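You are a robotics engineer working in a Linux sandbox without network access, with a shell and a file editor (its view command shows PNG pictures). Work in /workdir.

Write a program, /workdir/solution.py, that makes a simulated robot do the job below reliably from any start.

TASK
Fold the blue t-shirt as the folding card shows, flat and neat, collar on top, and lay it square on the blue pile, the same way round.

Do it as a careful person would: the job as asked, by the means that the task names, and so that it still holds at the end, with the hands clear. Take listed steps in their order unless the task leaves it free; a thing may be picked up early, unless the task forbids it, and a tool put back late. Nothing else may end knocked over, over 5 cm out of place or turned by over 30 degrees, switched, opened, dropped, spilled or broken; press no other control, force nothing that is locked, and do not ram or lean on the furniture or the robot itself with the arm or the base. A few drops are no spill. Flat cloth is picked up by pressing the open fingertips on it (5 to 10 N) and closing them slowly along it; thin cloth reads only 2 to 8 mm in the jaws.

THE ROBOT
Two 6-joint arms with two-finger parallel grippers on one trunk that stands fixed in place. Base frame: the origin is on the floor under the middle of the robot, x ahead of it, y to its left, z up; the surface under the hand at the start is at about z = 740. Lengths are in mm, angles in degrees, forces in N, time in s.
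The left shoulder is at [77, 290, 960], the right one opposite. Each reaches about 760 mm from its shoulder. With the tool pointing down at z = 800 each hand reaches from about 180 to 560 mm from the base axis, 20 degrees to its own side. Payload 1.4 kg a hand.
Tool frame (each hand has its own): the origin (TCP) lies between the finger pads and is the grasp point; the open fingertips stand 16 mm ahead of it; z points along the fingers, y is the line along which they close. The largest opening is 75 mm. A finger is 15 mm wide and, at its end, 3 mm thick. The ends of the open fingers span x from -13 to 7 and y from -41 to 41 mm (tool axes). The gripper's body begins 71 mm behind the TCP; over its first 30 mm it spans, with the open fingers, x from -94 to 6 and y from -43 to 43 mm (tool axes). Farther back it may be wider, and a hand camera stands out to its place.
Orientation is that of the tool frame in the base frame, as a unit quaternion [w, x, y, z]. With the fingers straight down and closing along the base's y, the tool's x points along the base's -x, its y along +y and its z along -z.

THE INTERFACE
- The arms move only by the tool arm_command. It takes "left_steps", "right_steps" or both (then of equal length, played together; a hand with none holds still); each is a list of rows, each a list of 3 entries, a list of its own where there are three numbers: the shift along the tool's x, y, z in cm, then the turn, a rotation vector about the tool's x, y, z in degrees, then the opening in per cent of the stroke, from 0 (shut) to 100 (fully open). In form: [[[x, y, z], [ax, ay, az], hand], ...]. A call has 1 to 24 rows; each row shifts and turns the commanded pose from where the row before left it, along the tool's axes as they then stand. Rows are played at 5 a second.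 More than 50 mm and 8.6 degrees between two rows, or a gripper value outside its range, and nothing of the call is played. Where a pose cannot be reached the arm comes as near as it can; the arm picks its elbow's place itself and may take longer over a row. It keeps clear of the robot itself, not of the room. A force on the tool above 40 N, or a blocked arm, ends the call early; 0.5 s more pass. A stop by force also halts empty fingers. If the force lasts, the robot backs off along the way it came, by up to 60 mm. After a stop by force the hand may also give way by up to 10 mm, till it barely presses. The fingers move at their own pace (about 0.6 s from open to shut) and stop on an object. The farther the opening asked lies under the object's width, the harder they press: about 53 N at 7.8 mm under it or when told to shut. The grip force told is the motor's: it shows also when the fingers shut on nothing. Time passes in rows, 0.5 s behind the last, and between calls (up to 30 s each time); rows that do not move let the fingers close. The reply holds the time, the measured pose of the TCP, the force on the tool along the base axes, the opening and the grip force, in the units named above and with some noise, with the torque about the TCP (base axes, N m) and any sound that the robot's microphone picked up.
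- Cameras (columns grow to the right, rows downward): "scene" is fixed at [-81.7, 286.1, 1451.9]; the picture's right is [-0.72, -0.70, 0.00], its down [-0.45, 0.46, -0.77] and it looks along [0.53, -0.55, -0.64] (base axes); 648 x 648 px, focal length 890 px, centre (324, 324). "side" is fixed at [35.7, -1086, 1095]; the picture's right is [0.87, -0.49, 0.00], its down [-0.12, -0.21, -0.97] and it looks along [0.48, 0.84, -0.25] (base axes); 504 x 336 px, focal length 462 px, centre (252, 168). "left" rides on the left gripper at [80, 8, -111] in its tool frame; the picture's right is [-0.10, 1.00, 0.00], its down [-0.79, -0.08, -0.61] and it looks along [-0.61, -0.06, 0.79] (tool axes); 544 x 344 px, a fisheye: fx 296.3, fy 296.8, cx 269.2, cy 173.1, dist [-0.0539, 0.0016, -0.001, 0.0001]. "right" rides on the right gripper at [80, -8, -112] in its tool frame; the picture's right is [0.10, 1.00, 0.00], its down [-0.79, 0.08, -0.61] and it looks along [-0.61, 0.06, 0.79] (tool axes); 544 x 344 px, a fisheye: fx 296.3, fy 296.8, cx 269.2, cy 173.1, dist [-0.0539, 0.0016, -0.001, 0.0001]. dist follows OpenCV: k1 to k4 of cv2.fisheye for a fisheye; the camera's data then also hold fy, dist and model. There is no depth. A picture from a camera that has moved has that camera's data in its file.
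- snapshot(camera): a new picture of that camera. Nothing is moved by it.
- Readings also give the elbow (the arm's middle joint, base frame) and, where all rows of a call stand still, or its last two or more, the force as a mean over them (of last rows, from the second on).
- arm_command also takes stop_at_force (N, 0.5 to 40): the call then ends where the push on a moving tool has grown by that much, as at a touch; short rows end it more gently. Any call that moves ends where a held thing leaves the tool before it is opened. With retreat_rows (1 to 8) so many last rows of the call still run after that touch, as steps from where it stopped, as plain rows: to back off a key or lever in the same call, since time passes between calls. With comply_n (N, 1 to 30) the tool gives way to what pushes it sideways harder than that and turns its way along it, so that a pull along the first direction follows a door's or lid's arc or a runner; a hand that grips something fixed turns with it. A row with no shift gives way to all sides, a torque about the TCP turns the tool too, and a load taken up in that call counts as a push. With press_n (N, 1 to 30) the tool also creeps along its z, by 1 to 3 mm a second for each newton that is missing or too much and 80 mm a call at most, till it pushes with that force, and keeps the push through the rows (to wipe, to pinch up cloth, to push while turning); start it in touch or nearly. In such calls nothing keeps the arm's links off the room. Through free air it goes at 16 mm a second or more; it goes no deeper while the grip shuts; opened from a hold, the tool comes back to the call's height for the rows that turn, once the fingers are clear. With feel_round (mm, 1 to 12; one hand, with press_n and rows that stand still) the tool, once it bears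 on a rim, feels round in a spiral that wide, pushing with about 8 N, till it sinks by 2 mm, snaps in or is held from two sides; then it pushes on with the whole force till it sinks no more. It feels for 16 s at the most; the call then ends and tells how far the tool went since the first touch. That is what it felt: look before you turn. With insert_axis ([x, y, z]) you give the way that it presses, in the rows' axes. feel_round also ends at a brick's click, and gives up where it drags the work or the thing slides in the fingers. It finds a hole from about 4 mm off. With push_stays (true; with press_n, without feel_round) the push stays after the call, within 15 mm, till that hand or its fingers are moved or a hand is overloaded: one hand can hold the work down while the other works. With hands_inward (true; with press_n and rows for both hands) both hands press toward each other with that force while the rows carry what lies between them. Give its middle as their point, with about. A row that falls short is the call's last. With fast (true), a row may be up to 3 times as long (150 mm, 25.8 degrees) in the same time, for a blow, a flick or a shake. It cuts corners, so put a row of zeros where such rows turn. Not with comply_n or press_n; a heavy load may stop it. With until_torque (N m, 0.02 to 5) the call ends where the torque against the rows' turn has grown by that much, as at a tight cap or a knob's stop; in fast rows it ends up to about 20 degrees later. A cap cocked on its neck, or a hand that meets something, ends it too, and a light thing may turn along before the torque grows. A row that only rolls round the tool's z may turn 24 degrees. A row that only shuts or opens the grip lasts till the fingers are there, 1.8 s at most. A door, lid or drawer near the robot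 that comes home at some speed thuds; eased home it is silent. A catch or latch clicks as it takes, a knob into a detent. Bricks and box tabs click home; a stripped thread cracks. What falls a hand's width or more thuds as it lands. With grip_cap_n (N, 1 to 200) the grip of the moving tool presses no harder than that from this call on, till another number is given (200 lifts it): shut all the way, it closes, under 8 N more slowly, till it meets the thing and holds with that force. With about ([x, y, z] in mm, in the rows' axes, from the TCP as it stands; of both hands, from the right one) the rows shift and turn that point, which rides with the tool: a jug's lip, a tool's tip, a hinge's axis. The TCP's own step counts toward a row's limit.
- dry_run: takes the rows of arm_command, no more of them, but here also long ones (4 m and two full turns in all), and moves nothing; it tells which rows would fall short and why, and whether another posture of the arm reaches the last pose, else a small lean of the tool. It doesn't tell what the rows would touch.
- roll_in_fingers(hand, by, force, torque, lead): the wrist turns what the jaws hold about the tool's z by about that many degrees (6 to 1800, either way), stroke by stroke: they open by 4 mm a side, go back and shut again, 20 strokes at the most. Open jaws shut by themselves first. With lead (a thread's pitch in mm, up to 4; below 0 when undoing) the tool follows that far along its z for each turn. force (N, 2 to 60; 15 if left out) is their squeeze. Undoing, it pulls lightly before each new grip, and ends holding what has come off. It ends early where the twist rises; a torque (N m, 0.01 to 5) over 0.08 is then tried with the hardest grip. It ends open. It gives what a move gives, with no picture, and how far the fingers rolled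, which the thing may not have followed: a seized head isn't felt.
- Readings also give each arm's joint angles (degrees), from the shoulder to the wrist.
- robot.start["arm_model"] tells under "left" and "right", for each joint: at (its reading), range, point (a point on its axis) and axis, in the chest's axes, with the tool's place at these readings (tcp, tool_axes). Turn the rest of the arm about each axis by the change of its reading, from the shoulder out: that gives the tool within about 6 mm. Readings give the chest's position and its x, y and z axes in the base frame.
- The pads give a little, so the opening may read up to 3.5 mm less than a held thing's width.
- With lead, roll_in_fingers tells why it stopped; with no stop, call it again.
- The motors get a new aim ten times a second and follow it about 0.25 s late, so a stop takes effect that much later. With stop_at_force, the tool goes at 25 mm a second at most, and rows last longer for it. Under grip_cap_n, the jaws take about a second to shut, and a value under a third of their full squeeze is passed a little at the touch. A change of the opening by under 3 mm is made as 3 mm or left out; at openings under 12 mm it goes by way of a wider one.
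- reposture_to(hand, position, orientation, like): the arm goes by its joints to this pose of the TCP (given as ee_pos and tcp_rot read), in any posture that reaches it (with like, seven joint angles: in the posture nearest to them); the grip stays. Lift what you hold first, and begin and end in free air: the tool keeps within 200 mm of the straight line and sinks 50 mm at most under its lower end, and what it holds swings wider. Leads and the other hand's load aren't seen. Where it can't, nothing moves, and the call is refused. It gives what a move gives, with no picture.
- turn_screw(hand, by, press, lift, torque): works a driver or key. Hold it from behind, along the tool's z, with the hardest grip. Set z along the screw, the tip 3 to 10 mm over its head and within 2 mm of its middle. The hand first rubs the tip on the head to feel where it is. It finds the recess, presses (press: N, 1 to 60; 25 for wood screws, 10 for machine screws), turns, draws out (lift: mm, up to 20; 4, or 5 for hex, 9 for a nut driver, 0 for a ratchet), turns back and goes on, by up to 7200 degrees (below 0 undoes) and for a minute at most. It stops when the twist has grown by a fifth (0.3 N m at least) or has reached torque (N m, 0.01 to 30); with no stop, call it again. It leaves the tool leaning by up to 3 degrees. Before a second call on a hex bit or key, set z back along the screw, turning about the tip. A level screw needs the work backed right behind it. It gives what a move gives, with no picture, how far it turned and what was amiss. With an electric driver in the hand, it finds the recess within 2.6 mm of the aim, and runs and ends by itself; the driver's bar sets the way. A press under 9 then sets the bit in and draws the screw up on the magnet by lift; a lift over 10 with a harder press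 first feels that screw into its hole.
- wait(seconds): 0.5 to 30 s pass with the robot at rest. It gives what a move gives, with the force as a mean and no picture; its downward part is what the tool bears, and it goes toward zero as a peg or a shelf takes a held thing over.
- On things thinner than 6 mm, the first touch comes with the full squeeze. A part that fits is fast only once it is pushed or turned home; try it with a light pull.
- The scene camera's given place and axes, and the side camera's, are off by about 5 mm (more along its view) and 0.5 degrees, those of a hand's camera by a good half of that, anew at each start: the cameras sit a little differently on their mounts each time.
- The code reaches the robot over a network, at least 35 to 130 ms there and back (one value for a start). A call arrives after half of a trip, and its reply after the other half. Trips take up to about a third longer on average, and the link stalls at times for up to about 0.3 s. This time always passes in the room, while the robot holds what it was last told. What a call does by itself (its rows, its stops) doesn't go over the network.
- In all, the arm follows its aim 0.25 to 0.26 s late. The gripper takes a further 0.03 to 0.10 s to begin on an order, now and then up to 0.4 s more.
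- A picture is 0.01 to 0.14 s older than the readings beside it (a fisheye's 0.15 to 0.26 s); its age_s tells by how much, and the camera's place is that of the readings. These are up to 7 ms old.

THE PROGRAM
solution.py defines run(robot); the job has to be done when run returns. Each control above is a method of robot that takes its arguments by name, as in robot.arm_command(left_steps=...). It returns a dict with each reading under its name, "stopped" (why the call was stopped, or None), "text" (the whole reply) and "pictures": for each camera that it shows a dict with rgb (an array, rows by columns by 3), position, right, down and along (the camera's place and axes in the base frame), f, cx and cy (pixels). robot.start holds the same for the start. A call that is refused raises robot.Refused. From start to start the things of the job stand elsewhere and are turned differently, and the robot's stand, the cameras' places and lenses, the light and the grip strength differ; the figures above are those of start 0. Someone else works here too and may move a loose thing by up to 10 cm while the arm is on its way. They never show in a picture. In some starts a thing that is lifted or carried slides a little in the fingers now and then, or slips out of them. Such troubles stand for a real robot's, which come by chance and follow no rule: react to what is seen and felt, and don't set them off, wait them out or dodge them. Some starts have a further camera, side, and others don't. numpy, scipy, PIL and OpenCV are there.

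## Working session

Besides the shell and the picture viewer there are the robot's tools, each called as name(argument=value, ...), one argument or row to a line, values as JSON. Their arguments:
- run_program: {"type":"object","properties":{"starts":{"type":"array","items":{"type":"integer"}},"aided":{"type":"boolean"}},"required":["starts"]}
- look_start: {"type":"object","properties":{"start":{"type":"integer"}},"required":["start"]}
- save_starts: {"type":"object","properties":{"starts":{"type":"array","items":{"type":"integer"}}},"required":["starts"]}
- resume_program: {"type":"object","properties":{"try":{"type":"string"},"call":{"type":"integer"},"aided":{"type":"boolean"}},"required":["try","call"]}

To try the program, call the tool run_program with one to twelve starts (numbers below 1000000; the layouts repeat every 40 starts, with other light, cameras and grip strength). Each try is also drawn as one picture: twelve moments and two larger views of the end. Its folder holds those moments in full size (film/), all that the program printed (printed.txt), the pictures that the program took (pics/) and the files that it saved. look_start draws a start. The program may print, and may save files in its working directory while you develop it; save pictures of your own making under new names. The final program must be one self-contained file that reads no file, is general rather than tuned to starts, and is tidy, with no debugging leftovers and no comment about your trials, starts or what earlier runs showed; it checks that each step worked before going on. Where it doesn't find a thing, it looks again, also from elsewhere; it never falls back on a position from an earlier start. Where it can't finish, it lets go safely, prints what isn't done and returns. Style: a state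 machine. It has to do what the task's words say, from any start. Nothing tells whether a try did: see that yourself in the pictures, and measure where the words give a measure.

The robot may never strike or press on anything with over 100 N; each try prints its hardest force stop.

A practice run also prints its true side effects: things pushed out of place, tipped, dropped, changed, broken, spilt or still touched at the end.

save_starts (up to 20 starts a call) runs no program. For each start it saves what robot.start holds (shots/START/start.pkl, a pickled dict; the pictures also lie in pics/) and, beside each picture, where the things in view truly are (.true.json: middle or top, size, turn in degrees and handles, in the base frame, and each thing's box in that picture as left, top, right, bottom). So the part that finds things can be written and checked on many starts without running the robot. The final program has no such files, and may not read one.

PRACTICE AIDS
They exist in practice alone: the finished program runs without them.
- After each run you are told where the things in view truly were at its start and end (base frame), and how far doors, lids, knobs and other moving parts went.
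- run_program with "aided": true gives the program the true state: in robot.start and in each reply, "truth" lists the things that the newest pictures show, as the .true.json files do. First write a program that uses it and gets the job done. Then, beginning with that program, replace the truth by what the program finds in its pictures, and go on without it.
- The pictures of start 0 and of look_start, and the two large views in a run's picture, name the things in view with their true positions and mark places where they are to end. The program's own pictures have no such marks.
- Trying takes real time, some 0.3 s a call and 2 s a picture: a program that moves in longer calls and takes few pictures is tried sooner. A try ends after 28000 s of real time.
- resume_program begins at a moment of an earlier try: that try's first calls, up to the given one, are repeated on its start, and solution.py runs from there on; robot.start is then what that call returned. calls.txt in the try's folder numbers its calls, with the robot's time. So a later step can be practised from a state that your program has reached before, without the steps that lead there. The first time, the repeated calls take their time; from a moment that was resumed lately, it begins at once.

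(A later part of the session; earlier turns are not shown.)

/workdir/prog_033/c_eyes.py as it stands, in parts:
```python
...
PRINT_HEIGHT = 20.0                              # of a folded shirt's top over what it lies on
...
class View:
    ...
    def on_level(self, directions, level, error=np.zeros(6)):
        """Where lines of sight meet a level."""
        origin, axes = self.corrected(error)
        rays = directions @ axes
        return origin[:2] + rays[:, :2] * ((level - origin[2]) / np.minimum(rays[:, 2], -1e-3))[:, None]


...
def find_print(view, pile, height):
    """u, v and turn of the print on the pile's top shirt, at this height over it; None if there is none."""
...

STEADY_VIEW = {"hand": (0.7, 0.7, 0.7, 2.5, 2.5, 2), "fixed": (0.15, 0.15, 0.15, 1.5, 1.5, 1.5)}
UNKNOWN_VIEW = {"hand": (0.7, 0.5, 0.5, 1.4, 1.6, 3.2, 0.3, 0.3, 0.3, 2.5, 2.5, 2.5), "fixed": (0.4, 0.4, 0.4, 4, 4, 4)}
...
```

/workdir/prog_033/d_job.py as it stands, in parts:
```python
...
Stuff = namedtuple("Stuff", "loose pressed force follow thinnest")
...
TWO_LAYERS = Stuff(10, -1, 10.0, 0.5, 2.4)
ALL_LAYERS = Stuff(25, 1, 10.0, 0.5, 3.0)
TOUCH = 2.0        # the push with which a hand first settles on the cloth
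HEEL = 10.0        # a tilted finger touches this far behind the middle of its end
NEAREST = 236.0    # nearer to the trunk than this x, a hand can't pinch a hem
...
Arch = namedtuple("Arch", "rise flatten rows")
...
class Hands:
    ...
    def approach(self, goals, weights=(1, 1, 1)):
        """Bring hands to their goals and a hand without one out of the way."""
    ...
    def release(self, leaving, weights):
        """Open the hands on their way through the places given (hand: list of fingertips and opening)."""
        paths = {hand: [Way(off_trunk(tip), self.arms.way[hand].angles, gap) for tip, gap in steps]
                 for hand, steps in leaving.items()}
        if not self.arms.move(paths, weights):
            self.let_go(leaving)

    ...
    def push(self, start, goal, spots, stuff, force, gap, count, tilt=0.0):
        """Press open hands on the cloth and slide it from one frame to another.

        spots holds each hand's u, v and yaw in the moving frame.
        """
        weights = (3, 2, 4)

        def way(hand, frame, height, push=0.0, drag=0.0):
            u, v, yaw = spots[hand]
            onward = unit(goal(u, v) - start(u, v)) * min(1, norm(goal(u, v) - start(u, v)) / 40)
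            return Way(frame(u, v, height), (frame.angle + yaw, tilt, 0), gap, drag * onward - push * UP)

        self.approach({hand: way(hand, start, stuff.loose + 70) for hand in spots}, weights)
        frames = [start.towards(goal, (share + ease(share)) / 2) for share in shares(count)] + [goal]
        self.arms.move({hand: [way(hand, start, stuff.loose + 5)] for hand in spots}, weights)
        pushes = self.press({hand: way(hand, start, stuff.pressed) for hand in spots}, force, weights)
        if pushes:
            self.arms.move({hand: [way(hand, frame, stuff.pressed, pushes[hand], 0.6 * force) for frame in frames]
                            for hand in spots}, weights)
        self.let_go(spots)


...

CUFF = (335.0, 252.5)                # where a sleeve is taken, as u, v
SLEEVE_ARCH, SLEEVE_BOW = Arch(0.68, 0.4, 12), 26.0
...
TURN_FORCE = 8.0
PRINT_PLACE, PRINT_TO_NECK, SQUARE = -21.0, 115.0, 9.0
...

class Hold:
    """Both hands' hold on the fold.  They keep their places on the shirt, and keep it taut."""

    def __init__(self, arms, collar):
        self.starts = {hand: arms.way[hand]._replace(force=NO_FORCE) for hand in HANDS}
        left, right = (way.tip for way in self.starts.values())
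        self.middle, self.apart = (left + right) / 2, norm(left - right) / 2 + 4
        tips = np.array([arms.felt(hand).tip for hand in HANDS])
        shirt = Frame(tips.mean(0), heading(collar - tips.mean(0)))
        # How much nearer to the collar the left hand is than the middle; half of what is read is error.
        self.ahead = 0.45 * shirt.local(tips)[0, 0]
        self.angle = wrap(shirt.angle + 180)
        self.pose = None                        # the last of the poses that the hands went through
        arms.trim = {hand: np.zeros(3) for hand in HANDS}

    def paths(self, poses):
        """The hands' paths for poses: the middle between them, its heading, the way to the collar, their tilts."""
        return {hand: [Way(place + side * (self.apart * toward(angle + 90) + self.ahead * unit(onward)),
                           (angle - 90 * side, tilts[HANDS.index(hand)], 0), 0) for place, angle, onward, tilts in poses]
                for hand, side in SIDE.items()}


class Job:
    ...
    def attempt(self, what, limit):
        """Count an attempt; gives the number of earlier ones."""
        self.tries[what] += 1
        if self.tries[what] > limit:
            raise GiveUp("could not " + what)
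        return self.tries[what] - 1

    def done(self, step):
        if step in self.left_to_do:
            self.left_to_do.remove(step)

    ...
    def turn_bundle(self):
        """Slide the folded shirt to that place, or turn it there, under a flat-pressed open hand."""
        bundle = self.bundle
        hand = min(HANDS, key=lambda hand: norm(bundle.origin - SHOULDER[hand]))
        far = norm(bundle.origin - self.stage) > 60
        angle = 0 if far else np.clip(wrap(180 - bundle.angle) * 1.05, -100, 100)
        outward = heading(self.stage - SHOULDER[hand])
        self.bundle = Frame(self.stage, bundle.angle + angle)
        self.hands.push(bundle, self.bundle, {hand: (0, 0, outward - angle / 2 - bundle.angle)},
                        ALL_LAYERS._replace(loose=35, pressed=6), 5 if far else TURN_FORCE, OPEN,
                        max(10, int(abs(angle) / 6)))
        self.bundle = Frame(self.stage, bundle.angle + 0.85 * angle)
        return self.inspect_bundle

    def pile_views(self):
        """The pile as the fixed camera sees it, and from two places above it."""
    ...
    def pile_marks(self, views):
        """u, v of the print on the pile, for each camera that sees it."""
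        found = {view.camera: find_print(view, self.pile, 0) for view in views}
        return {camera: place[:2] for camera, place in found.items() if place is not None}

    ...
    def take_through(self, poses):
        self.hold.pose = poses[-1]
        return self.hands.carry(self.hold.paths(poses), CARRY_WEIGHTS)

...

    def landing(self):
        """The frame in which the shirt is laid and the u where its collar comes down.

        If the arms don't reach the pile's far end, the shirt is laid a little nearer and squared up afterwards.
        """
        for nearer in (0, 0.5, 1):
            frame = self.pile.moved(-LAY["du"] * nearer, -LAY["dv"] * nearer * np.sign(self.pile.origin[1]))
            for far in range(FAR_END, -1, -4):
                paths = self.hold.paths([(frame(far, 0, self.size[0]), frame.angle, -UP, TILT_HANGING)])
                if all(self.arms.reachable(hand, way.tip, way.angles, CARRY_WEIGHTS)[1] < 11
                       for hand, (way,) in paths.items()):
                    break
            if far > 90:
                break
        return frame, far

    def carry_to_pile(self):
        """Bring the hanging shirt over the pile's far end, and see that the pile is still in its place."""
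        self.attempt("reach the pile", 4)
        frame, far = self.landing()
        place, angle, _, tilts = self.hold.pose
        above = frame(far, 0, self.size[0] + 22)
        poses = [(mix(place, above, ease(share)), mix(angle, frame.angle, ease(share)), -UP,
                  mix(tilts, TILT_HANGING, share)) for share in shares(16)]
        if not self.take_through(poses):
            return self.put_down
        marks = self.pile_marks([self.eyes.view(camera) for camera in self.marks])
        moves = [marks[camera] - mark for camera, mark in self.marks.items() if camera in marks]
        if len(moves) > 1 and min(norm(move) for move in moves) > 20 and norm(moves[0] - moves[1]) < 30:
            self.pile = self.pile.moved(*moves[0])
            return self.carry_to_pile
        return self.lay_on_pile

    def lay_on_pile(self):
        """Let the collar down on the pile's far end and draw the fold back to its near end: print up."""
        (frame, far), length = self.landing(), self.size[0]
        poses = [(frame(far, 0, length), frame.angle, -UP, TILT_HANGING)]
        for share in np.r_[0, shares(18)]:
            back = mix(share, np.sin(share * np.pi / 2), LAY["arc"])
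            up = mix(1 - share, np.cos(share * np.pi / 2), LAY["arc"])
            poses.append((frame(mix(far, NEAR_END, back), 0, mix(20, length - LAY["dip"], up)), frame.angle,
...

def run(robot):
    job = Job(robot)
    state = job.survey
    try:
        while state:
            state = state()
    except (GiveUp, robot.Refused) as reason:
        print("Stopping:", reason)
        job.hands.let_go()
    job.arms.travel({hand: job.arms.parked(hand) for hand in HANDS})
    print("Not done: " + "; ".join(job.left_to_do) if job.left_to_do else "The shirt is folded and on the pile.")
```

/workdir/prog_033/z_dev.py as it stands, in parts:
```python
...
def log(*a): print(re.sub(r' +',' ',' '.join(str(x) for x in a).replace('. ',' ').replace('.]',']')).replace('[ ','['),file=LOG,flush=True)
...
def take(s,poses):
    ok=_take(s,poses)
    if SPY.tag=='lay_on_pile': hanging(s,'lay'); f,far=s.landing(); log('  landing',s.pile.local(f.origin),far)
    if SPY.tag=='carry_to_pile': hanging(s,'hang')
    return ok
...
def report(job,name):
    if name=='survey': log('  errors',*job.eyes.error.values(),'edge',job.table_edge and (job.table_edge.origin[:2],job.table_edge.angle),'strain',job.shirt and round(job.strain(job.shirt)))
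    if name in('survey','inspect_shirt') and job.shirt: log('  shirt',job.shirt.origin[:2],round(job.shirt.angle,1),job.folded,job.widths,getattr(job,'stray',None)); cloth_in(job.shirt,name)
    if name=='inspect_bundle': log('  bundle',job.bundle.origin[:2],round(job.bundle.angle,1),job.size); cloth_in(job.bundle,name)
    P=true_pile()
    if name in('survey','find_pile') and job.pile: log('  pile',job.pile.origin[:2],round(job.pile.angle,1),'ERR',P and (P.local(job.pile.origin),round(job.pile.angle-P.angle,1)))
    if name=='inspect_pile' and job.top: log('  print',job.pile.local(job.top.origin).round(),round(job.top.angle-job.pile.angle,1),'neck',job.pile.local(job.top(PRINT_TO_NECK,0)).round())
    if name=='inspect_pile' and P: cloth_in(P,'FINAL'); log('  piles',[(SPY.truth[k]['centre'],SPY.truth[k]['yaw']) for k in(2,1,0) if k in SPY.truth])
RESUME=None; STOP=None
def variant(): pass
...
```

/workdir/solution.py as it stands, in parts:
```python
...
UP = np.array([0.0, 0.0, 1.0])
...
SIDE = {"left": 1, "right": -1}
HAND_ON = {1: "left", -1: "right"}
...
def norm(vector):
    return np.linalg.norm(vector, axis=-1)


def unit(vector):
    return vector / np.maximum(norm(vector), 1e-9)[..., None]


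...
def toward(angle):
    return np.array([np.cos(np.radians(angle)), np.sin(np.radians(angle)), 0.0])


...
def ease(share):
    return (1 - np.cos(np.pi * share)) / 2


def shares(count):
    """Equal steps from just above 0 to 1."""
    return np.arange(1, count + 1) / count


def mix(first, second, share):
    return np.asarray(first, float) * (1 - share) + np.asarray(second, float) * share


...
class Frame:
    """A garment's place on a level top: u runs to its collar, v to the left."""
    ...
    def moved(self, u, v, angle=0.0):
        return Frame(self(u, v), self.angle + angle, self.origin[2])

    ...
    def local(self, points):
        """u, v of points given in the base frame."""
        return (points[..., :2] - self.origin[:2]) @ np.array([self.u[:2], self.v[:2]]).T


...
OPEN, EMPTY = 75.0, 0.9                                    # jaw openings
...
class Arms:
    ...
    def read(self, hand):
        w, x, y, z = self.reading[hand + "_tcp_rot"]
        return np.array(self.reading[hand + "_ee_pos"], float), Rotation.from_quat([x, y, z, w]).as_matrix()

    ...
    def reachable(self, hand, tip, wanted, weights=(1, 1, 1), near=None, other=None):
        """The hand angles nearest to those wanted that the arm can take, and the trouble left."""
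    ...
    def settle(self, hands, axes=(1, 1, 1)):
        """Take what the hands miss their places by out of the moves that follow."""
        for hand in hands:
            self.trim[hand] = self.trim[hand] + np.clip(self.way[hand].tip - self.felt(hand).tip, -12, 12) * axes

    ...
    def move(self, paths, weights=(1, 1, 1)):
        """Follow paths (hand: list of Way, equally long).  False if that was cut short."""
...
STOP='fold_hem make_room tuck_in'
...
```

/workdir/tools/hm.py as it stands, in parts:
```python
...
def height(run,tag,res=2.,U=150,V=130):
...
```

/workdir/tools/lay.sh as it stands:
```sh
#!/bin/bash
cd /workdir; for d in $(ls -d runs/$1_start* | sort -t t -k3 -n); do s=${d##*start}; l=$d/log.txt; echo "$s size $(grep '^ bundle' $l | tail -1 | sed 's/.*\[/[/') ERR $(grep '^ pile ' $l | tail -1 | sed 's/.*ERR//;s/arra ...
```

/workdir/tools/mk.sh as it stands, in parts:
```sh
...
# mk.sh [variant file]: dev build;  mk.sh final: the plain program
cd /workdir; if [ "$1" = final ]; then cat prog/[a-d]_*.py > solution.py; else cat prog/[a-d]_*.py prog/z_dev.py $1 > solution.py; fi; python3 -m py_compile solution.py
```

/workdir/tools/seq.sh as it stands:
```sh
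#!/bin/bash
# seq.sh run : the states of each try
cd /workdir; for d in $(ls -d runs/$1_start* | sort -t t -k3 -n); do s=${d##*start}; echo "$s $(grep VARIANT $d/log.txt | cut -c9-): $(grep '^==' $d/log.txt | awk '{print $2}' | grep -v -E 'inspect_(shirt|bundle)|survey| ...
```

```bash
cd /workdir; python3 - <<'E'
import re
p='prog/d_job.py'; s=open(p).read()
a=s.index('CUFF = (335.0'); b=s.index('class Hold:')
s=s[:a]+'''# Folding a side: where its sleeve is taken (u, v), the line over which that is laid, and its way there.
CUFF = (335.0, 252.5)
CREASE = {1: ((0.0, 56.0), (400.0, 91.0)), -1: ((0.0, 58.0), (400.0, 93.0))}
SLEEVE_ARCH, SLEEVE_BOW = Arch(0.68, 0.4, 12), 40.0
# Folding the hem up: it is taken so far in with this opening, and laid at this u from this height.
HEM_DEPTH, HEM_OPENING, HEM_END, HEM_HEIGHT = 41.0, 36.0, 414.0, 33.0
# Taking the folded shirt: so far inside its sides and its fold, with this opening.
FOLD_INSET, FOLD_DEPTH, FOLD_OPENING = 24.0, 34.0, 58.0
TILT_AT_PINCH, TILT_HANGING, TILT_AT_END = (34, 28), (50, 28), (40, 28)    # left hand, right hand
CARRY_WEIGHTS = (1.5, 1, 1)
# Laying it on the pile: the hands go from one u to the other, starting this much lower than the shirt is long.
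FAR_END, NEAR_END, DIP = 122.0, -87.0, 38.0
# A folded shirt's print lies at this u; the shirt counts as square within this many mm.
PRINT_PLACE, SQUARE = -21.0, 8.0
SQUARE_FORCE = 11.0
# Letting go: rows of (onward, up, opening), and for the fold of (back, outward, up, opening).
FLAP_RELEASE = ((4, 0, 10), (10, 0, 22), (16, 0, 32), (24, 6, 32), (30, 25, 32), (30, 70, 32))
HEM_RELEASE = ((3, 0, 10), (9, 2, 20), (16, 5, 28), (24, 12, 28), (22, 35, 28), (0, 70, 28))
FOLD_RELEASE = ((0, 0, 0, 12), (0, 0, 0, 24), (2, 6, 3, 36), (4, 24, 20, 36), (4, 40, 80, 36))


'''+s[b:]
s=s.replace('''ALL_LAYERS = Stuff(25, 1, 10.0, 0.5, 3.0)
''','''ALL_LAYERS = Stuff(25, 1, 10.0, 0.5, 3.0)
BUNDLE = ALL_LAYERS._replace(loose=35, pressed=6)
''')
s=s.replace("ALL_LAYERS._replace(loose=35, pressed=6), 5 if far else TURN_FORCE, OPEN,\n                        max(10, int(abs(angle) / 6)))","BUNDLE, 5 if far else 8, OPEN, max(10, int(abs(angle) / 6)))")
s=s.replace('''        if pushes:
            self.arms.move({hand: [way(hand, frame, stuff.pressed, pushes[hand], 0.6 * force) for frame in frames]
                            for hand in spots}, weights)
''','''        if pushes and self.arms.move({hand: [way(hand, frame, stuff.pressed, pushes[hand], 0.6 * force)
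                                             for frame in frames] for hand in spots}, weights):
            self.arms.settle(spots, (1, 1, 0))
            self.arms.move({hand: [self.arms.way[hand]] for hand in spots}, weights)
''')
a=s.index('    def landing(self):'); b=s.index('def run(robot):')
s=s[:a]+'''    def landing(self):
        """Where the shirt is laid: on the pile's own frame, or nearer if the arms don't reach its far end."""
        for short in range(0, 140, 7):
            frame = self.pile.moved(-short, -np.sign(self.pile.origin[1]) * min(0.35 * short, 25))
            paths = self.hold.paths([(frame(FAR_END - 4, 0, self.size[0]), frame.angle, -UP, TILT_HANGING)])
            if all(self.arms.reachable(hand, way.tip, way.angles, CARRY_WEIGHTS)[1] < 11
                   for hand, (way,) in paths.items()):
                break
        return frame

    def carry_to_pile(self):
        """Bring the hanging shirt over the pile's far end, and see that the pile is still in its place."""
        self.attempt("reach the pile", 4)
        frame = self.top = self.landing()
        place, angle, _, tilts = self.hold.pose
        above = frame(FAR_END, 0, self.size[0] + 22)
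        poses = [(mix(place, above, ease(share)), mix(angle, frame.angle, ease(share)), -UP,
                  mix(tilts, TILT_HANGING, share)) for share in shares(16)]
        if not self.take_through(poses):
            return self.put_down
        marks = self.pile_marks([self.eyes.view(camera) for camera in self.marks])
        moves = [marks[camera] - mark for camera, mark in self.marks.items() if camera in marks]
        if len(moves) > 1 and min(norm(move) for move in moves) > 20 and norm(moves[0] - moves[1]) < 30:
            self.pile = self.pile.moved(*moves[0])
            return self.carry_to_pile
        return self.lay_on_pile

    def lay_on_pile(self):
        """Let the collar down on the pile's far end and draw the fold back to its near end: print up."""
        frame, length = self.top, self.size[0]
        nearest = (NEAREST - 36 + self.hold.apart * abs(frame.u[1]) - frame.origin[0]) / frame.u[0]
        poses = [(frame(FAR_END, 0, length), frame.angle, -UP, TILT_HANGING)]
        for share in np.r_[0, shares(18)]:
            back, up = mix((share, 1 - share), toward(90 - 90 * share)[:2], 0.4)
            poses.append((frame(max(mix(FAR_END, NEAR_END, back), nearest), 0, mix(20, length - DIP, up)),
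                          frame.angle, mix(-UP, frame.u, share), mix(TILT_HANGING, TILT_AT_END, share)))
        self.take_through(poses)
        self.hands.release({hand: [(self.arms.way[hand].tip - back * frame.u + out * side * frame.v + up * UP, gap)
                                   for back, out, up, gap in FOLD_RELEASE] for hand, side in SIDE.items()},
                           CARRY_WEIGHTS)
        return self.square_up if norm(frame.origin - self.pile.origin) > 40 else self.inspect_pile

    def inspect_pile(self):
        """See by its print, and by what overhangs at the shoulders, whether the shirt lies square on the pile."""
        self.attempt("lay the shirt square on the pile", 7)
        self.hands.approach({})
        views = self.pile_views()[1:]
        found = [place for place in (find_print(view, self.pile, PRINT_HEIGHT) for view in views) if place is not None]
        if not found:
            return self.inspect_pile
        u, v, angle = np.mean(found, 0)
        short, aside = max(PRINT_PLACE - u, 0), v + 100 * np.radians(angle)
        overhang = shoulder_overhang(views, self.pile)
        if overhang is not None:
            aside = 0.6 * aside + 0.7 * overhang
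        self.top = self.pile.moved(-short, aside / 2, np.degrees(aside / self.size[0]))
        miss = max(short, abs(aside))
        if miss > SQUARE and self.tries["square up"] < 4:
            return self.square_up
        if miss < 20:
            self.done("lay the shirt on the pile")
        return None

    def square_up(self):
        """Slide the shirt into line under an open hand pressed on its chest."""
        self.attempt("square up", 4)
        top, pile = self.top, self.pile
        way = pile(60, 0) - top(60, 0)
        goal = Frame(pile.origin + 5 * unit(way), pile.angle, pile.origin[2])    # the cloth springs back a little
        self.hands.push(top, goal, {HAND_ON[int(np.sign(pile.origin[1]))]: (60, 0, 0)}, BUNDLE, SQUARE_FORCE, OPEN,
                        max(8, int(norm(way) / 7)))
        return self.inspect_pile


'''+s[b:]
open(p,'w').write(s)
p='prog/c_eyes.py'; s=open(p).read()
s=s.replace('''STEADY_VIEW = {''','''def shoulder_overhang(views, pile):
    """Half of how much farther cloth stands out on the left of the pile's far end than on the right, if seen."""
    views = sorted(views, key=lambda view: pile.local(view.origin)[1])
    edges = []
    for view, side in ((views[0], -1), (views[-1], 1)):
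        u, v = (pile.local(view.on_level(view.rim, pile.origin[2] - 6)) * (1, side)).T
        edge = v[(u > 35) & (u < 92) & (v > 55) & (v < 150)]
        if len(edge) < 6:
            return None
        edges.append(side * np.percentile(edge, 85))
    return np.mean(edges)


STEADY_VIEW = {''')
open(p,'w').write(s)
p='prog/z_dev.py'; s=open(p).read()
s=s.replace("f,far=s.landing(); log('  landing',s.pile.local(f.origin),far)","log('  landing',s.pile.local(s.top.origin))")
s=s.replace("'neck',job.pile.local(job.top(PRINT_TO_NECK,0)).round())","'neck',job.pile.local(job.top(110,0)).round(),'over',OVER[-1:])")
s=s.replace("RESUME=None; STOP=None","""OVER=[]; _over=shoulder_overhang
def shoulder_overhang(*a):
    r=_over(*a); OVER.append(r and round(float(r))); return r
RESUME=None; STOP=None""")
open(p,'w').write(s)
E
cat > var/v35.py <<'E'
def variant(): log('VARIANT',0)
E
tools/mk.sh var/v35.py; grep -n "LAY\b\|SQ\[\|TURN_FORCE\|PRINT_TO_NECK" solution.py; awk 'length>120{print FILENAME": "FNR": "length}' prog/[a-d]*.py
```

```text
prog/d_job.py: 43: 124
prog/d_job.py: 238: 121
prog/d_job.py: 479: 121
```

run_program(
  starts=[220,222,209,213,216,210,233,219,226,206,221,230],
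  aided=true,
)

```text
start 220: the program ran to its end; ended at 264 s after 155 calls; force stops 0; side effects: none; picture: runs/035_start220/film.png
truly, at the start (base frame, mm): blue t-shirt middle [422.0, 16.0, 742.0], its own corners (two of the hem, then the upper outer ends) [[209.0, -175.0, 742.0], [174.0, 156.0, 742.0], [510.0, 279.0, 743.0], [563.0, -223.0, 743.0]], the middle of its top edge [624.0, 37.0, 742.0], 100% lying open; folded blue t-shirt middle [379.0, -488.0, 792.0], turned -102.0 degrees; folded blue t-shirt middle [388.0, -499.0, 771.0], turned -101.0 degrees; folded blue t-shirt middle [383.0, -491.0, 750.0], turned -104.0 degrees
truly, at the end (base frame, mm): blue t-shirt middle [299.0, -469.0, 794.0], its own corners (two of the hem, then the upper outer ends) [[314.0, -414.0, 804.0], [258.0, -517.0, 753.0], [308.0, -416.0, 811.0], [378.0, -533.0, 807.0]], the middle of its top edge [455.0, -494.0, 804.0], 30% lying open; folded blue t-shirt middle [380.0, -489.0, 792.0], turned -102.0 degrees; folded blue t-shirt middle [388.0, -499.0, 771.0], turned -101.0 degrees; folded blue t-shirt middle [383.0, -491.0, 750.0], turned -104.0 degrees; grey tote middle [596.0, 600.0, 777.0], turned 0.0 degrees

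start 222: the program ran to its end; ended at 302 s after 181 calls; force stops 0; side effects: none; picture: runs/035_start222/film.png
truly, at the start (base frame, mm): blue t-shirt middle [470.0, 10.0, 742.0], its own corners (two of the hem, then the upper outer ends) [[279.0, -202.0, 742.0], [209.0, 124.0, 742.0], [529.0, 281.0, 743.0], [635.0, -212.0, 743.0]], the middle of its top edge [668.0, 53.0, 742.0], 100% lying open; folded blue t-shirt middle [364.0, -456.0, 792.0], turned -109.0 degrees; folded blue t-shirt middle [371.0, -463.0, 771.0], turned -108.0 degrees; folded blue t-shirt middle [367.0, -454.0, 750.0], turned -111.0 degrees
truly, at the end (base frame, mm): blue t-shirt middle [321.0, -423.0, 813.0], its own corners (two of the hem, then the upper outer ends) [[379.0, -405.0, 804.0], [351.0, -497.0, 804.0], [352.0, -372.0, 814.0], [380.0, -483.0, 817.0]], the middle of its top edge [449.0, -488.0, 804.0], 27% lying open; folded blue t-shirt middle [364.0, -457.0, 792.0], turned -109.0 degrees; folded blue t-shirt middle [372.0, -463.0, 771.0], turned -108.0 degrees; folded blue t-shirt middle [367.0, -454.0, 750.0], turned -111.0 degrees; grey tote middle [596.0, 600.0, 777.0], turned 0.0 degrees

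start 209: the program ran to its end; ended at 278 s after 159 calls; force stops 0; side effects: none; picture: runs/035_start209/film.png
truly, at the start (base frame, mm): blue t-shirt middle [452.0, -28.0, 742.0], its own corners (two of the hem, then the upper outer ends) [[189.0, -138.0, 742.0], [264.0, 187.0, 742.0], [621.0, 192.0, 743.0], [507.0, -299.0, 743.0]], the middle of its top edge [650.0, -73.0, 742.0], 100% lying open; folded blue t-shirt middle [341.0, -473.0, 792.0], turned -87.0 degrees; folded blue t-shirt middle [353.0, -471.0, 771.0], turned -85.0 degrees; folded blue t-shirt middle [347.0, -468.0, 750.0], turned -88.0 degrees
truly, at the end (base frame, mm): blue t-shirt middle [320.0, -469.0, 817.0], its own corners (two of the hem, then the upper outer ends) [[377.0, -401.0, 804.0], [398.0, -481.0, 804.0], [356.0, -420.0, 812.0], [380.0, -533.0, 825.0]], the middle of its top edge [439.0, -495.0, 804.0], 27% lying open; folded blue t-shirt middle [341.0, -474.0, 792.0], turned -87.0 degrees; folded blue t-shirt middle [353.0, -471.0, 771.0], turned -85.0 degrees; folded blue t-shirt middle [347.0, -468.0, 750.0], turned -88.0 degrees; grey tote middle [596.0, 550.0, 777.0], turned 0.0 degrees

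start 213: the program ran to its end; ended at 234 s after 135 calls; force stops 0; side effects: none; picture: runs/035_start213/film.png
truly, at the start (base frame, mm): blue t-shirt middle [474.0, 47.0, 742.0], its own corners (two of the hem, then the upper outer ends) [[229.0, -98.0, 742.0], [258.0, 234.0, 742.0], [611.0, 288.0, 743.0], [566.0, -214.0, 743.0]], the middle of its top edge [676.0, 29.0, 742.0], 100% lying open; folded blue t-shirt middle [400.0, -386.0, 792.0], turned -107.0 degrees; folded blue t-shirt middle [408.0, -394.0, 771.0], turned -106.0 degrees; folded blue t-shirt middle [403.0, -385.0, 750.0], turned -109.0 degrees
truly, at the end (base frame, mm): blue t-shirt middle [385.0, -369.0, 818.0], its own corners (two of the hem, then the upper outer ends) [[467.0, -357.0, 804.0], [439.0, -427.0, 804.0], [443.0, -329.0, 815.0], [427.0, -433.0, 828.0]], the middle of its top edge [491.0, -405.0, 804.0], 26% lying open; folded blue t-shirt middle [400.0, -387.0, 792.0], turned -107.0 degrees; folded blue t-shirt middle [408.0, -394.0, 771.0], turned -106.0 degrees; folded blue t-shirt middle [403.0, -385.0, 750.0], turned -109.0 degrees

start 216: the program ran to its end; ended at 232 s after 132 calls; force stops 0; side effects: none; picture: runs/035_start216/film.png
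truly, at the start (base frame, mm): blue t-shirt middle [505.0, -29.0, 742.0], its own corners (two of the hem, then the upper outer ends) [[284.0, -208.0, 742.0], [264.0, 124.0, 742.0], [605.0, 230.0, 743.0], [634.0, -274.0, 743.0]], the middle of its top edge [708.0, -17.0, 742.0], 100% lying open; folded blue t-shirt middle [401.0, -421.0, 792.0], turned -94.0 degrees; folded blue t-shirt middle [411.0, -426.0, 771.0], turned -93.0 degrees; folded blue t-shirt middle [405.0, -422.0, 750.0], turned -96.0 degrees
truly, at the end (base frame, mm): blue t-shirt middle [375.0, -411.0, 817.0], its own corners (two of the hem, then the upper outer ends) [[436.0, -362.0, 806.0], [425.0, -452.0, 813.0], [438.0, -366.0, 808.0], [436.0, -475.0, 820.0]], the middle of its top edge [494.0, -422.0, 805.0], 27% lying open; folded blue t-shirt middle [401.0, -421.0, 792.0], turned -94.0 degrees; folded blue t-shirt middle [411.0, -426.0, 771.0], turned -93.0 degrees; folded blue t-shirt middle [405.0, -422.0, 750.0], turned -96.0 degrees

start 210: the program ran to its end; ended at 250 s after 144 calls; force stops 0; side effects: none; picture: runs/035_start210/film.png
truly, at the start (base frame, mm): blue t-shirt middle [427.0, -73.0, 742.0], its own corners (two of the hem, then the upper outer ends) [[230.0, -279.0, 742.0], [169.0, 48.0, 742.0], [493.0, 196.0, 743.0], [586.0, -300.0, 743.0]], the middle of its top edge [626.0, -36.0, 742.0], 100% lying open; folded blue t-shirt middle [341.0, -436.0, 792.0], turned -83.0 degrees; folded blue t-shirt middle [354.0, -431.0, 771.0], turned -82.0 degrees; folded blue t-shirt middle [347.0, -428.0, 750.0], turned -84.0 degrees
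truly, at the end (base frame, mm): blue t-shirt middle [327.0, -443.0, 818.0], its own corners (two of the hem, then the upper outer ends) [[416.0, -382.0, 804.0], [407.0, -484.0, 809.0], [372.0, -388.0, 816.0], [390.0, -507.0, 824.0]], the middle of its top edge [437.0, -431.0, 804.0], 24% lying open; folded blue t-shirt middle [341.0, -436.0, 792.0], turned -83.0 degrees; folded blue t-shirt middle [354.0, -431.0, 771.0], turned -82.0 degrees; folded blue t-shirt middle [347.0, -428.0, 750.0], turned -84.0 degrees; grey tote middle [596.0, 550.0, 777.0], turned 0.0 degrees

start 233: the program ran to its end; ended at 299 s after 180 calls; force stops 0; side effects: none; picture: runs/035_start233/film.png
truly, at the start (base frame, mm): blue t-shirt middle [432.0, 162.0, 742.0], its own corners (two of the hem, then the upper outer ends) [[239.0, -48.0, 742.0], [172.0, 279.0, 742.0], [494.0, 432.0, 743.0], [595.0, -62.0, 743.0]], the middle of its top edge [631.0, 203.0, 742.0], 100% lying open; folded blue t-shirt middle [310.0, -328.0, 792.0], turned -84.0 degrees; folded blue t-shirt middle [323.0, -323.0, 771.0], turned -83.0 degrees; folded blue t-shirt middle [316.0, -320.0, 750.0], turned -85.0 degrees
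truly, at the end (base frame, mm): blue t-shirt middle [305.0, -322.0, 812.0], its own corners (two of the hem, then the upper outer ends) [[364.0, -213.0, 789.0], [350.0, -432.0, 818.0], [371.0, -290.0, 807.0], [404.0, -295.0, 803.0]], the middle of its top edge [427.0, -320.0, 802.0], 34% lying open; folded blue t-shirt middle [310.0, -327.0, 792.0], turned -84.0 degrees; folded blue t-shirt middle [323.0, -323.0, 771.0], turned -83.0 degrees; folded blue t-shirt middle [316.0, -320.0, 750.0], turned -85.0 degrees; folding card middle [630.0, -425.0, 873.0], turned -74.0 degrees

start 219: the program ran to its end; ended at 265 s after 161 calls; force stops 0; side effects: none; picture: runs/035_start219/film.png
truly, at the start (base frame, mm): blue t-shirt middle [466.0, 70.0, 742.0], its own corners (two of the hem, then the upper outer ends) [[241.0, -105.0, 742.0], [228.0, 228.0, 742.0], [571.0, 327.0, 743.0], [589.0, -177.0, 743.0]], the middle of its top edge [669.0, 78.0, 742.0], 100% lying open; folded blue t-shirt middle [371.0, -415.0, 792.0], turned -73.0 degrees; folded blue t-shirt middle [382.0, -413.0, 771.0], turned -72.0 degrees; folded blue t-shirt middle [375.0, -408.0, 750.0], turned -74.0 degrees
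truly, at the end (base frame, mm): blue t-shirt middle [347.0, -413.0, 818.0], its own corners (two of the hem, then the upper outer ends) [[377.0, -354.0, 805.0], [445.0, -437.0, 814.0], [368.0, -335.0, 828.0], [417.0, -452.0, 820.0]], the middle of its top edge [447.0, -365.0, 804.0], 24% lying open; folded blue t-shirt middle [371.0, -414.0, 792.0], turned -73.0 degrees; folded blue t-shirt middle [382.0, -413.0, 771.0], turned -72.0 degrees; folded blue t-shirt middle [375.0, -408.0, 750.0], turned -74.0 degrees; folding card middle [680.0, -410.0, 873.0], turned -93.0 degrees

start 226: the program ran to its end; ended at 271 s after 154 calls; force stops 0; side effects: none; picture: runs/035_start226/film.png
truly, at the start (base frame, mm): blue t-shirt middle [434.0, 135.0, 742.0], its own corners (two of the hem, then the upper outer ends) [[219.0, -52.0, 742.0], [188.0, 279.0, 742.0], [525.0, 397.0, 743.0], [572.0, -105.0, 743.0]], the middle of its top edge [636.0, 154.0, 742.0], 100% lying open; folded blue t-shirt middle [314.0, -304.0, 792.0], turned -86.0 degrees; folded blue t-shirt middle [327.0, -302.0, 771.0], turned -85.0 degrees; folded blue t-shirt middle [321.0, -299.0, 750.0], turned -88.0 degrees
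truly, at the end (base frame, mm): blue t-shirt middle [291.0, -306.0, 817.0], its own corners (two of the hem, then the upper outer ends) [[348.0, -244.0, 805.0], [348.0, -356.0, 804.0], [353.0, -266.0, 803.0], [353.0, -360.0, 817.0]], the middle of its top edge [405.0, -297.0, 804.0], 26% lying open; folded blue t-shirt middle [314.0, -304.0, 792.0], turned -86.0 degrees; folded blue t-shirt middle [327.0, -301.0, 771.0], turned -85.0 degrees; folded blue t-shirt middle [321.0, -299.0, 750.0], turned -88.0 degrees; folding card middle [597.0, -450.0, 873.0], turned -91.0 degrees

start 206: the program ran to its end; ended at 277 s after 156 calls; force stops 0; side effects: none; picture: runs/035_start206/film.png
truly, at the start (base frame, mm): blue t-shirt middle [477.0, 68.0, 742.0], its own corners (two of the hem, then the upper outer ends) [[283.0, -141.0, 742.0], [217.0, 186.0, 742.0], [540.0, 338.0, 743.0], [639.0, -156.0, 743.0]], the middle of its top edge [676.0, 108.0, 742.0], 100% lying open; folded blue t-shirt middle [351.0, -439.0, 792.0], turned -90.0 degrees; folded blue t-shirt middle [364.0, -440.0, 771.0], turned -89.0 degrees; folded blue t-shirt middle [356.0, -437.0, 750.0], turned -91.0 degrees
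truly, at the end (base frame, mm): blue t-shirt middle [333.0, -437.0, 816.0], its own corners (two of the hem, then the upper outer ends) [[412.0, -372.0, 817.0], [403.0, -487.0, 806.0], [385.0, -396.0, 812.0], [426.0, -463.0, 804.0]], the middle of its top edge [443.0, -451.0, 804.0], 27% lying open; folded blue t-shirt middle [351.0, -439.0, 792.0], turned -90.0 degrees; folded blue t-shirt middle [364.0, -440.0, 771.0], turned -89.0 degrees; folded blue t-shirt middle [356.0, -437.0, 750.0], turned -91.0 degrees; folding card middle [633.0, -501.0, 873.0], turned -91.0 degrees

start 221: the program ran to its end; ended at 265 s after 142 calls; force stops 0; side effects: none; picture: runs/035_start221/film.png
truly, at the start (base frame, mm): blue t-shirt middle [515.0, 16.0, 742.0], its own corners (two of the hem, then the upper outer ends) [[301.0, -172.0, 742.0], [268.0, 159.0, 742.0], [604.0, 279.0, 743.0], [654.0, -223.0, 743.0]], the middle of its top edge [717.0, 36.0, 742.0], 100% lying open; folded blue t-shirt middle [439.0, -420.0, 792.0], turned -76.0 degrees; folded blue t-shirt middle [451.0, -416.0, 771.0], turned -74.0 degrees; folded blue t-shirt middle [444.0, -411.0, 750.0], turned -77.0 degrees
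truly, at the end (base frame, mm): blue t-shirt middle [412.0, -416.0, 818.0], its own corners (two of the hem, then the upper outer ends) [[475.0, -356.0, 805.0], [509.0, -455.0, 812.0], [457.0, -368.0, 825.0], [467.0, -456.0, 820.0]], the middle of its top edge [505.0, -397.0, 804.0], 24% lying open; folded blue t-shirt middle [439.0, -420.0, 792.0], turned -75.0 degrees; folded blue t-shirt middle [451.0, -416.0, 771.0], turned -74.0 degrees; folded blue t-shirt middle [444.0, -411.0, 750.0], turned -77.0 degrees

start 230: the program ran to its end; ended at 284 s after 159 calls; force stops 0; side effects: none; picture: runs/035_start230/film.png
truly, at the start (base frame, mm): blue t-shirt middle [417.0, 86.0, 742.0], its own corners (two of the hem, then the upper outer ends) [[208.0, -108.0, 742.0], [167.0, 222.0, 742.0], [500.0, 350.0, 743.0], [562.0, -150.0, 743.0]], the middle of its top edge [618.0, 111.0, 742.0], 100% lying open; folded blue t-shirt middle [387.0, -392.0, 792.0], turned -88.0 degrees; folded blue t-shirt middle [400.0, -391.0, 771.0], turned -87.0 degrees; folded blue t-shirt middle [393.0, -388.0, 750.0], turned -89.0 degrees
truly, at the end (base frame, mm): blue t-shirt middle [368.0, -393.0, 818.0], its own corners (two of the hem, then the upper outer ends) [[427.0, -367.0, 810.0], [452.0, -438.0, 817.0], [424.0, -353.0, 814.0], [409.0, -447.0, 821.0]], the middle of its top edge [476.0, -385.0, 804.0], 26% lying open; folded blue t-shirt middle [387.0, -392.0, 792.0], turned -88.0 degrees; folded blue t-shirt middle [400.0, -391.0, 771.0], turned -87.0 degrees; folded blue t-shirt middle [393.0, -388.0, 750.0], turned -89.0 degrees; folding card middle [693.0, -449.0, 873.0], turned -92.0 degrees
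```

```bash
cd /workdir; tools/seq.sh 035; python3 tools/top.py v/t35.png 035:206 035:209 035:210 035:213 035:216 035:219 035:220 035:221 035:222 035:226 035:230 035:233
```

```text
206 0: sidex2 hem turnx3 lay ip square_up ip square_up ip   [0!] neck [92 -12 2] corners [[70 -101] [86 104] [-110 79] [-118 -68]] top 41
209 0: sidex2 make_room hem turnx3 lay ip square_up ip square_up ip   [0!] neck [97 -26 2] corners [[71 -104] [107 60] [-117 87] [-109 -59]] top 48
210 0: sidex2 make_room hem turnx3 lay ip square_up ip   [1!] neck [96 -7 2] corners [[-113 -65] [79 -97] [93 83] [-92 74]] top 43
213 0: sidex2 hem turnx3 lay ip square_up ip   [0!] neck [92 9 2] corners [[62 -87] [97 97] [-113 96] [-112 -66]] top 49
216 0: sidex2 hem turnx3 lay ip square_up ip   [0!] neck [93 5 3] corners [[75 -92] [99 88] [-124 91] [-124 -63]] top 41
219 0: sidex2 hem turnx3 lay ip square_up ip square_up ip square_up ip   [0!] neck [87 25 2] corners [[-108 -68] [96 -62] [76 100] [-112 78]] top 43
220 0: sidex2 hem turnx3 lay square_up ip square_up ip square_up ip   [3!] neck [74 11 2] corners [[98 -35] [64 86] [-188 76] [-207 -64]] top 30
221 0: sidex2 hem turnx3 lay ip square_up ip   [0!] neck [70 5 2] corners [[-115 -54] [66 -90] [78 92] [-116 93]] top 46
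222 0: sidex3 hem turnx3 lay square_up ip square_up ip square_up ip square_up ip   [0!] neck [90 -2 2] corners [[93 -60] [85 78] [-136 102] [-155 -58]] top 40
226 0: sidex2 make_room hem turnx3 lay ip square_up ip   [0!] neck [91 1 2] corners [[-122 -69] [74 -99] [91 89] [-108 85]] top 43
230 0: sidex2 make_room hem turnx3 lay ip square_up ip square_up ip   [0!] neck [89 4 2] corners [[-107 -78] [85 -92] [74 92] [-110 83]] top 39
233 0: sidex2 tuck_in make_room hemx2 turnx3 lay ip square_up ip   [0!] neck [117 -5 0] corners [[-116 -75] [97 -106] [96 131] [-91 89]] top 36
```

View /workdir/v/t35.png

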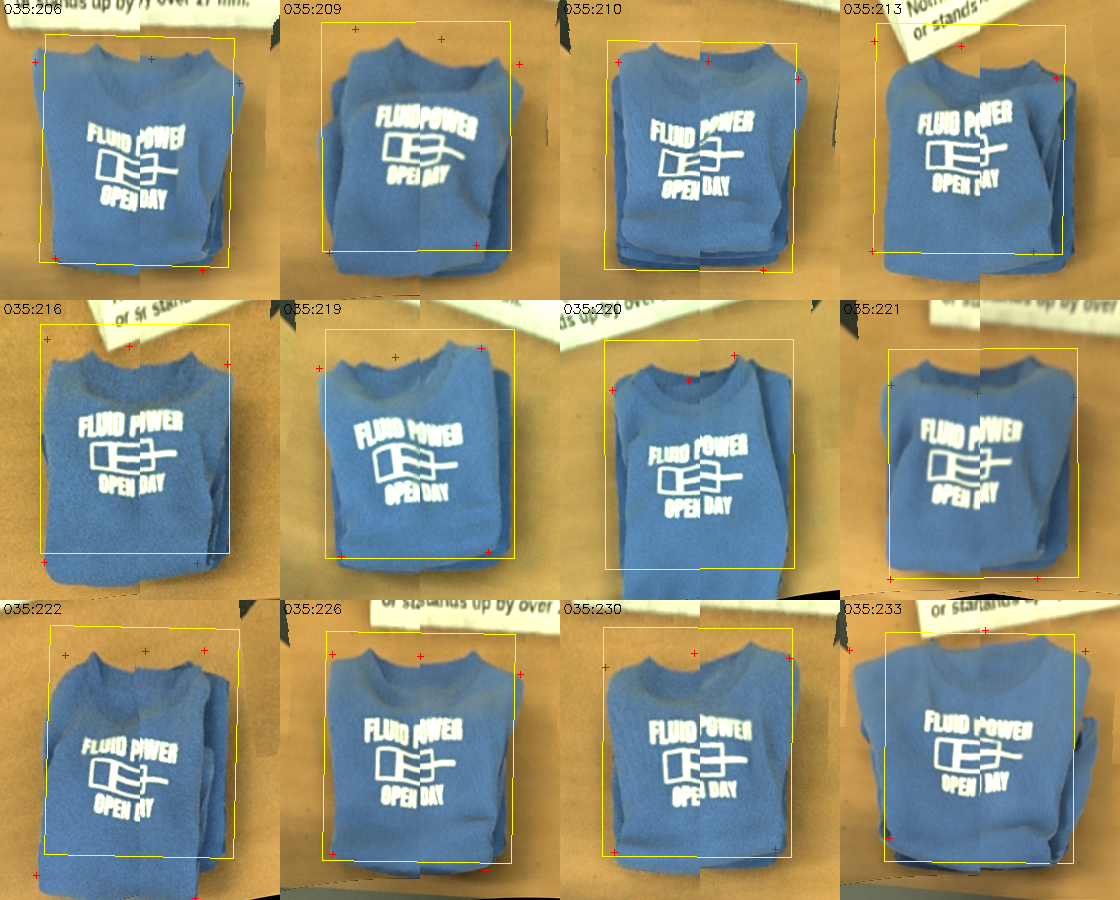

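```bash
cd /workdir; tools/lay.sh 035 | cut -c1-160; grep landing runs/035_start*/log.txt | cut -c15- | tr '\n' ' '
```

```text
206 size [225 164.9 167.4] ERR  [0.3 -3.4] 1.4 tips   [[-99 55 26] [-96 -56 19]]
    T lay neck [77 -42 2]  [[48 -125] [93 75] [-98 77] [-117 -69]] top 41 
    T FINAL neck [80 -42 2]  [[49 -125] [95 75] [-102 78] [-130 -66]] top 37  print [-3 -16] -8.3 neck [106 -32] over [-14]
    T FINAL neck [90 -15 2]  [[68 -104] [88 100] [-109 79] [-119 -69]] top 40  print [0 -4] -2.1 neck [110 -8] over [0]
    T FINAL neck [92 -12 2]  [[70 -101] [86 104] [-110 79] [-118 -68]] top 41  print [0 -2] -1.0 neck [110 -4] over [2]
209 size [224.7 164.2 171.7] ERR  [-14.4 -4.9] -0.3 tips   [[-130 67 31] [-134 -44 21]]
    T lay neck [46 9 6]  [[-125 -54] [26 -85] [35 103] [-134 86]] top 41 
    T FINAL neck [46 10 5]  [[-151 -51] [27 -84] [35 103] [-151 83]] top 36  print [-53 9] 4.8 neck [57 19] over [8]
    T FINAL neck [101 -6 2]  [[73 -88] [99 81] [-128 84] [-110 -60]] top 49  print [-0 11] 5.6 neck [109 22] over [0]
    T FINAL neck [97 -26 2]  [[71 -104] [107 60] [-117 87] [-109 -59]] top 48  print [-0 -3] -1.3 neck [110 -5] over [-4]
210 size [218.6 163.1 163.8] ERR  [6.4 -0 ] 0.9 tips   [[-74 42 36] [-76 -43 19]]
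    T lay neck [87 -26 2]  [[65 -115] [98 63] [-72 71] [-92 -77]] top 47 
    T FINAL neck [89 -24 2]  [[67 -113] [99 65] [-87 74] [-118 -61]] top 41  print [-0 -13] -6.6 neck [109 -25] over [-16]
    T FINAL neck [96 -7 2]  [[-113 -65] [79 -97] [93 83] [-92 74]] top 43  print [0 -4] -1.9 neck [110 -7] over [-10]
213 size [223.9 171.6 181.3] ERR  [-10.8 -12 ] 0.6 tips   [[-124 56 33] [-121 -66 21]]
    T lay neck [55 20 2]  [[52 -77] [64 99] [-125 83] [-107 -72]] top 51 
    T FINAL neck [55 28 2]  [[55 -70] [58 107] [-140 85] [-141 -66]] top 43  print [-35 12] 6.1 neck [74 23] over [5]
    T FINAL neck [92 9 2]  [[62 -87] [97 97] [-113 96] [-112 -66]] top 49  print [0 2] 1.2 neck [110 5] over [1]
216 size [226.6 163.9 172.8] ERR  [-11.3 -5.4] 0.0 tips   [[-132 62 29] [-128 -48 18]]
    T lay neck [60 3 2]  [[41 -95] [63 94] [-131 90] [-123 -63]] top 38 
    T FINAL neck [60 7 2]  [[43 -93] [60 97] [-139 94] [-145 -57]] top 35  print [-36 3] 1.7 neck [74 7] over [2]
    T FINAL neck [93 5 3]  [[75 -92] [99 88] [-124 91] [-124 -63]] top 41  print [-0 3] 1.7 neck [110 6] over [4]
219 size [226 160.6 166.5] ERR  [-5.9 0.4] 0.1 tips   [[-92 55 27] [-91 -48 20]]
    T lay neck [81 -14 2]  [[-98 -70] [67 -104] [85 65] [-98 72]] top 47 
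    T FINAL neck [84 -14 2]  [[-121 -62] [70 -104] [86 65] [-104 81]] top 43  print [-0 -11] -5.6 neck [109 -22] over [-8]
    T FINAL neck [90 6 2]  [[-115 -65] [84 -84] [81 85] [-107 81]] top 43  print [0 -6] -3.0 neck [110 -12] over [0]
    T FINAL neck [87 13 2]  [[-114 -65] [88 -75] [80 90] [-108 81]] top 43  print [-0 -7] -3.5 neck [110 -14] over [-1]
    T FINAL neck [87 25 2]  [[-108 -68] [96 -62] [76 100] [-112 78]] top 43  print [-0 3] 1.7 neck [110 6] over [5]
220 size [230.3 158.8 160.1] ERR  [5.1 -1.9] -0.3 tips   [[-184 82 16] [-180 -24 17]]
    T lay neck [-68 36 2]  [[-72 -48] [-66 111] [-232 90] [-214 -56]] top 42 
    T FINAL neck [59 6 2]  [[70 -44] [63 84] [-188 73] [-206 -65]] top 35  print [-11 -0] -0.2 neck [99 -1] over [-2]
    T FINAL neck [68 12 2]  [[82 -40] [63 86] [-189 74] [-206 -64]] top 30  print [-13 1] 0.6 neck [97 2] over [0]
    T FINAL neck [74 11 2]  [[98 -35] [64 86] [-188 76] [-207 -64]] top 30  print [-8 0] 0.2 neck [102 1] over [-1]
221 size [216.2 163.5 178.6] ERR  [12.9 3.1] 0.8 tips   [[-84 64 31] [-88 -47 21]]
    T lay neck [61 -1 9]  [[-111 -67] [47 -96] [55 96] [-110 88]] top 41 
    T FINAL neck [62 -2 6]  [[-134 -57] [47 -98] [57 94] [-129 88]] top 35  print [-26 -2] -1.1 neck [84 -4] over [-6]
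    T FINAL neck [70 5 2]  [[-115 -54] [66 -90] [78 92] [-116 93]] top 46  print [0 2] 1.3 neck [110 5] over [2]
222 size [222.1 171.1 174.4] ERR  [-8  0.3] 1.3 tips   [[-157 75 23] [-156 -34 19]]
    T lay neck [11 8 2]  [[14 -70] [6 105] [-149 108] [-156 -57]] top 44 
    T FINAL neck [78 -10 2]  [[80 -62] [76 78] [-136 103] [-160 -53]] top 40  print [-18 -4] -2.3 neck [92 -9] over [3]
    T FINAL neck [89 -5 2]  [[90 -63] [85 75] [-135 101] [-155 -59]] top 40  print [-9 -2] -0.9 neck [101 -4] over [4]
    T FINAL neck [89 -4 2]  [[91 -62] [86 76] [-135 101] [-154 -58]] top 40  print [-9 -1] -0.6 neck [101 -2] over [5]
    T FINAL neck [90 -2 2]  [[93 -60] [85 78] [-136 102] [-155 -58]] top 40  print [-8 -1] -0.5 neck [102 -2] over [5]
226 size [230.7 164.9 181.3] ERR  [-3  -1.2] 1.0 tips   [[-85 51 27] [-91 -60 18]]
    T lay neck [84 -14 2]  [[61 -114] [89 77] [-91 82] [-102 -72]] top 43 
    T FINAL neck [84 -15 2]  [[62 -114] [91 77] [-106 84] [-122 -69]] top 40  print [-1 -8] -3.9 neck [109 -15] over [-14]
    T FINAL neck [91 1 2]  [[-122 -69] [74 -99] [91 89] [-108 85]] top 43  print [-0 -2] -0.8 neck [110 -3] over [-4]
230 size [223.1 170.9 184.9] ERR  [-7.9 -2.9] 0.2 tips   [[-96 56 31] [-89 -59 18]]
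    T lay neck [81 -13 2]  [[-88 -81] [75 -101] [75 85] [-97 87]] top 48 
    T FINAL neck [84 -12 2]  [[-110 -77] [79 -100] [75 86] [-111 82]] top 39  print [-0 -7] -3.7 neck [110 -14] over [-9]
    T FINAL neck [90 -5 2]  [[-109 -78] [78 -103] [76 89] [-110 83]] top 39  print [0 -7] -3.6 neck [110 -14] over [-8]
    T FINAL neck [89 4 2]  [[-107 -78] [85 -92] [74 92] [-110 83]] top 39  print [-0 -2] -1.1 neck [110 -4] over [-3]
233 size [233.6 173.7 161 ] ERR  [-2.5 -0.1] 0.4 tips   [[-85 54 26] [-86 -54 17]]
    T lay neck [115 -14 0]  [[-97 -87] [93 -113] [96 125] [-85 86]] top 37 
    T FINAL neck [115 -14 -1]  [[-115 -74] [94 -113] [99 126] [-91 89]] top 35  print [0 -5] -2.6 neck [110 -10] over [2]
    T FINAL neck [117 -5 0]  [[-116 -75] [97 -106] [96 131] [-91 89]] top 36  print [0 -1] -0.7 neck [110 -3] over [6]
206/log.txt: landing [-14 4.9] 209/log.txt: landing [-35 12.2] 210/log.txt: landing [0 0] 213/log.txt: landing [-28 9.8] 216/log.txt: landing [-35 12.2] 219/log.txt: landing [0 0] 220/log.txt: landing [-126 25] 221/log.txt: landing [-14 4.9] 222/log.txt: landing [-63 22.1] 226/log.txt: landing [0 0] 230/log.txt: landing [0 0] 233/log.txt: landing [0 0] 
```

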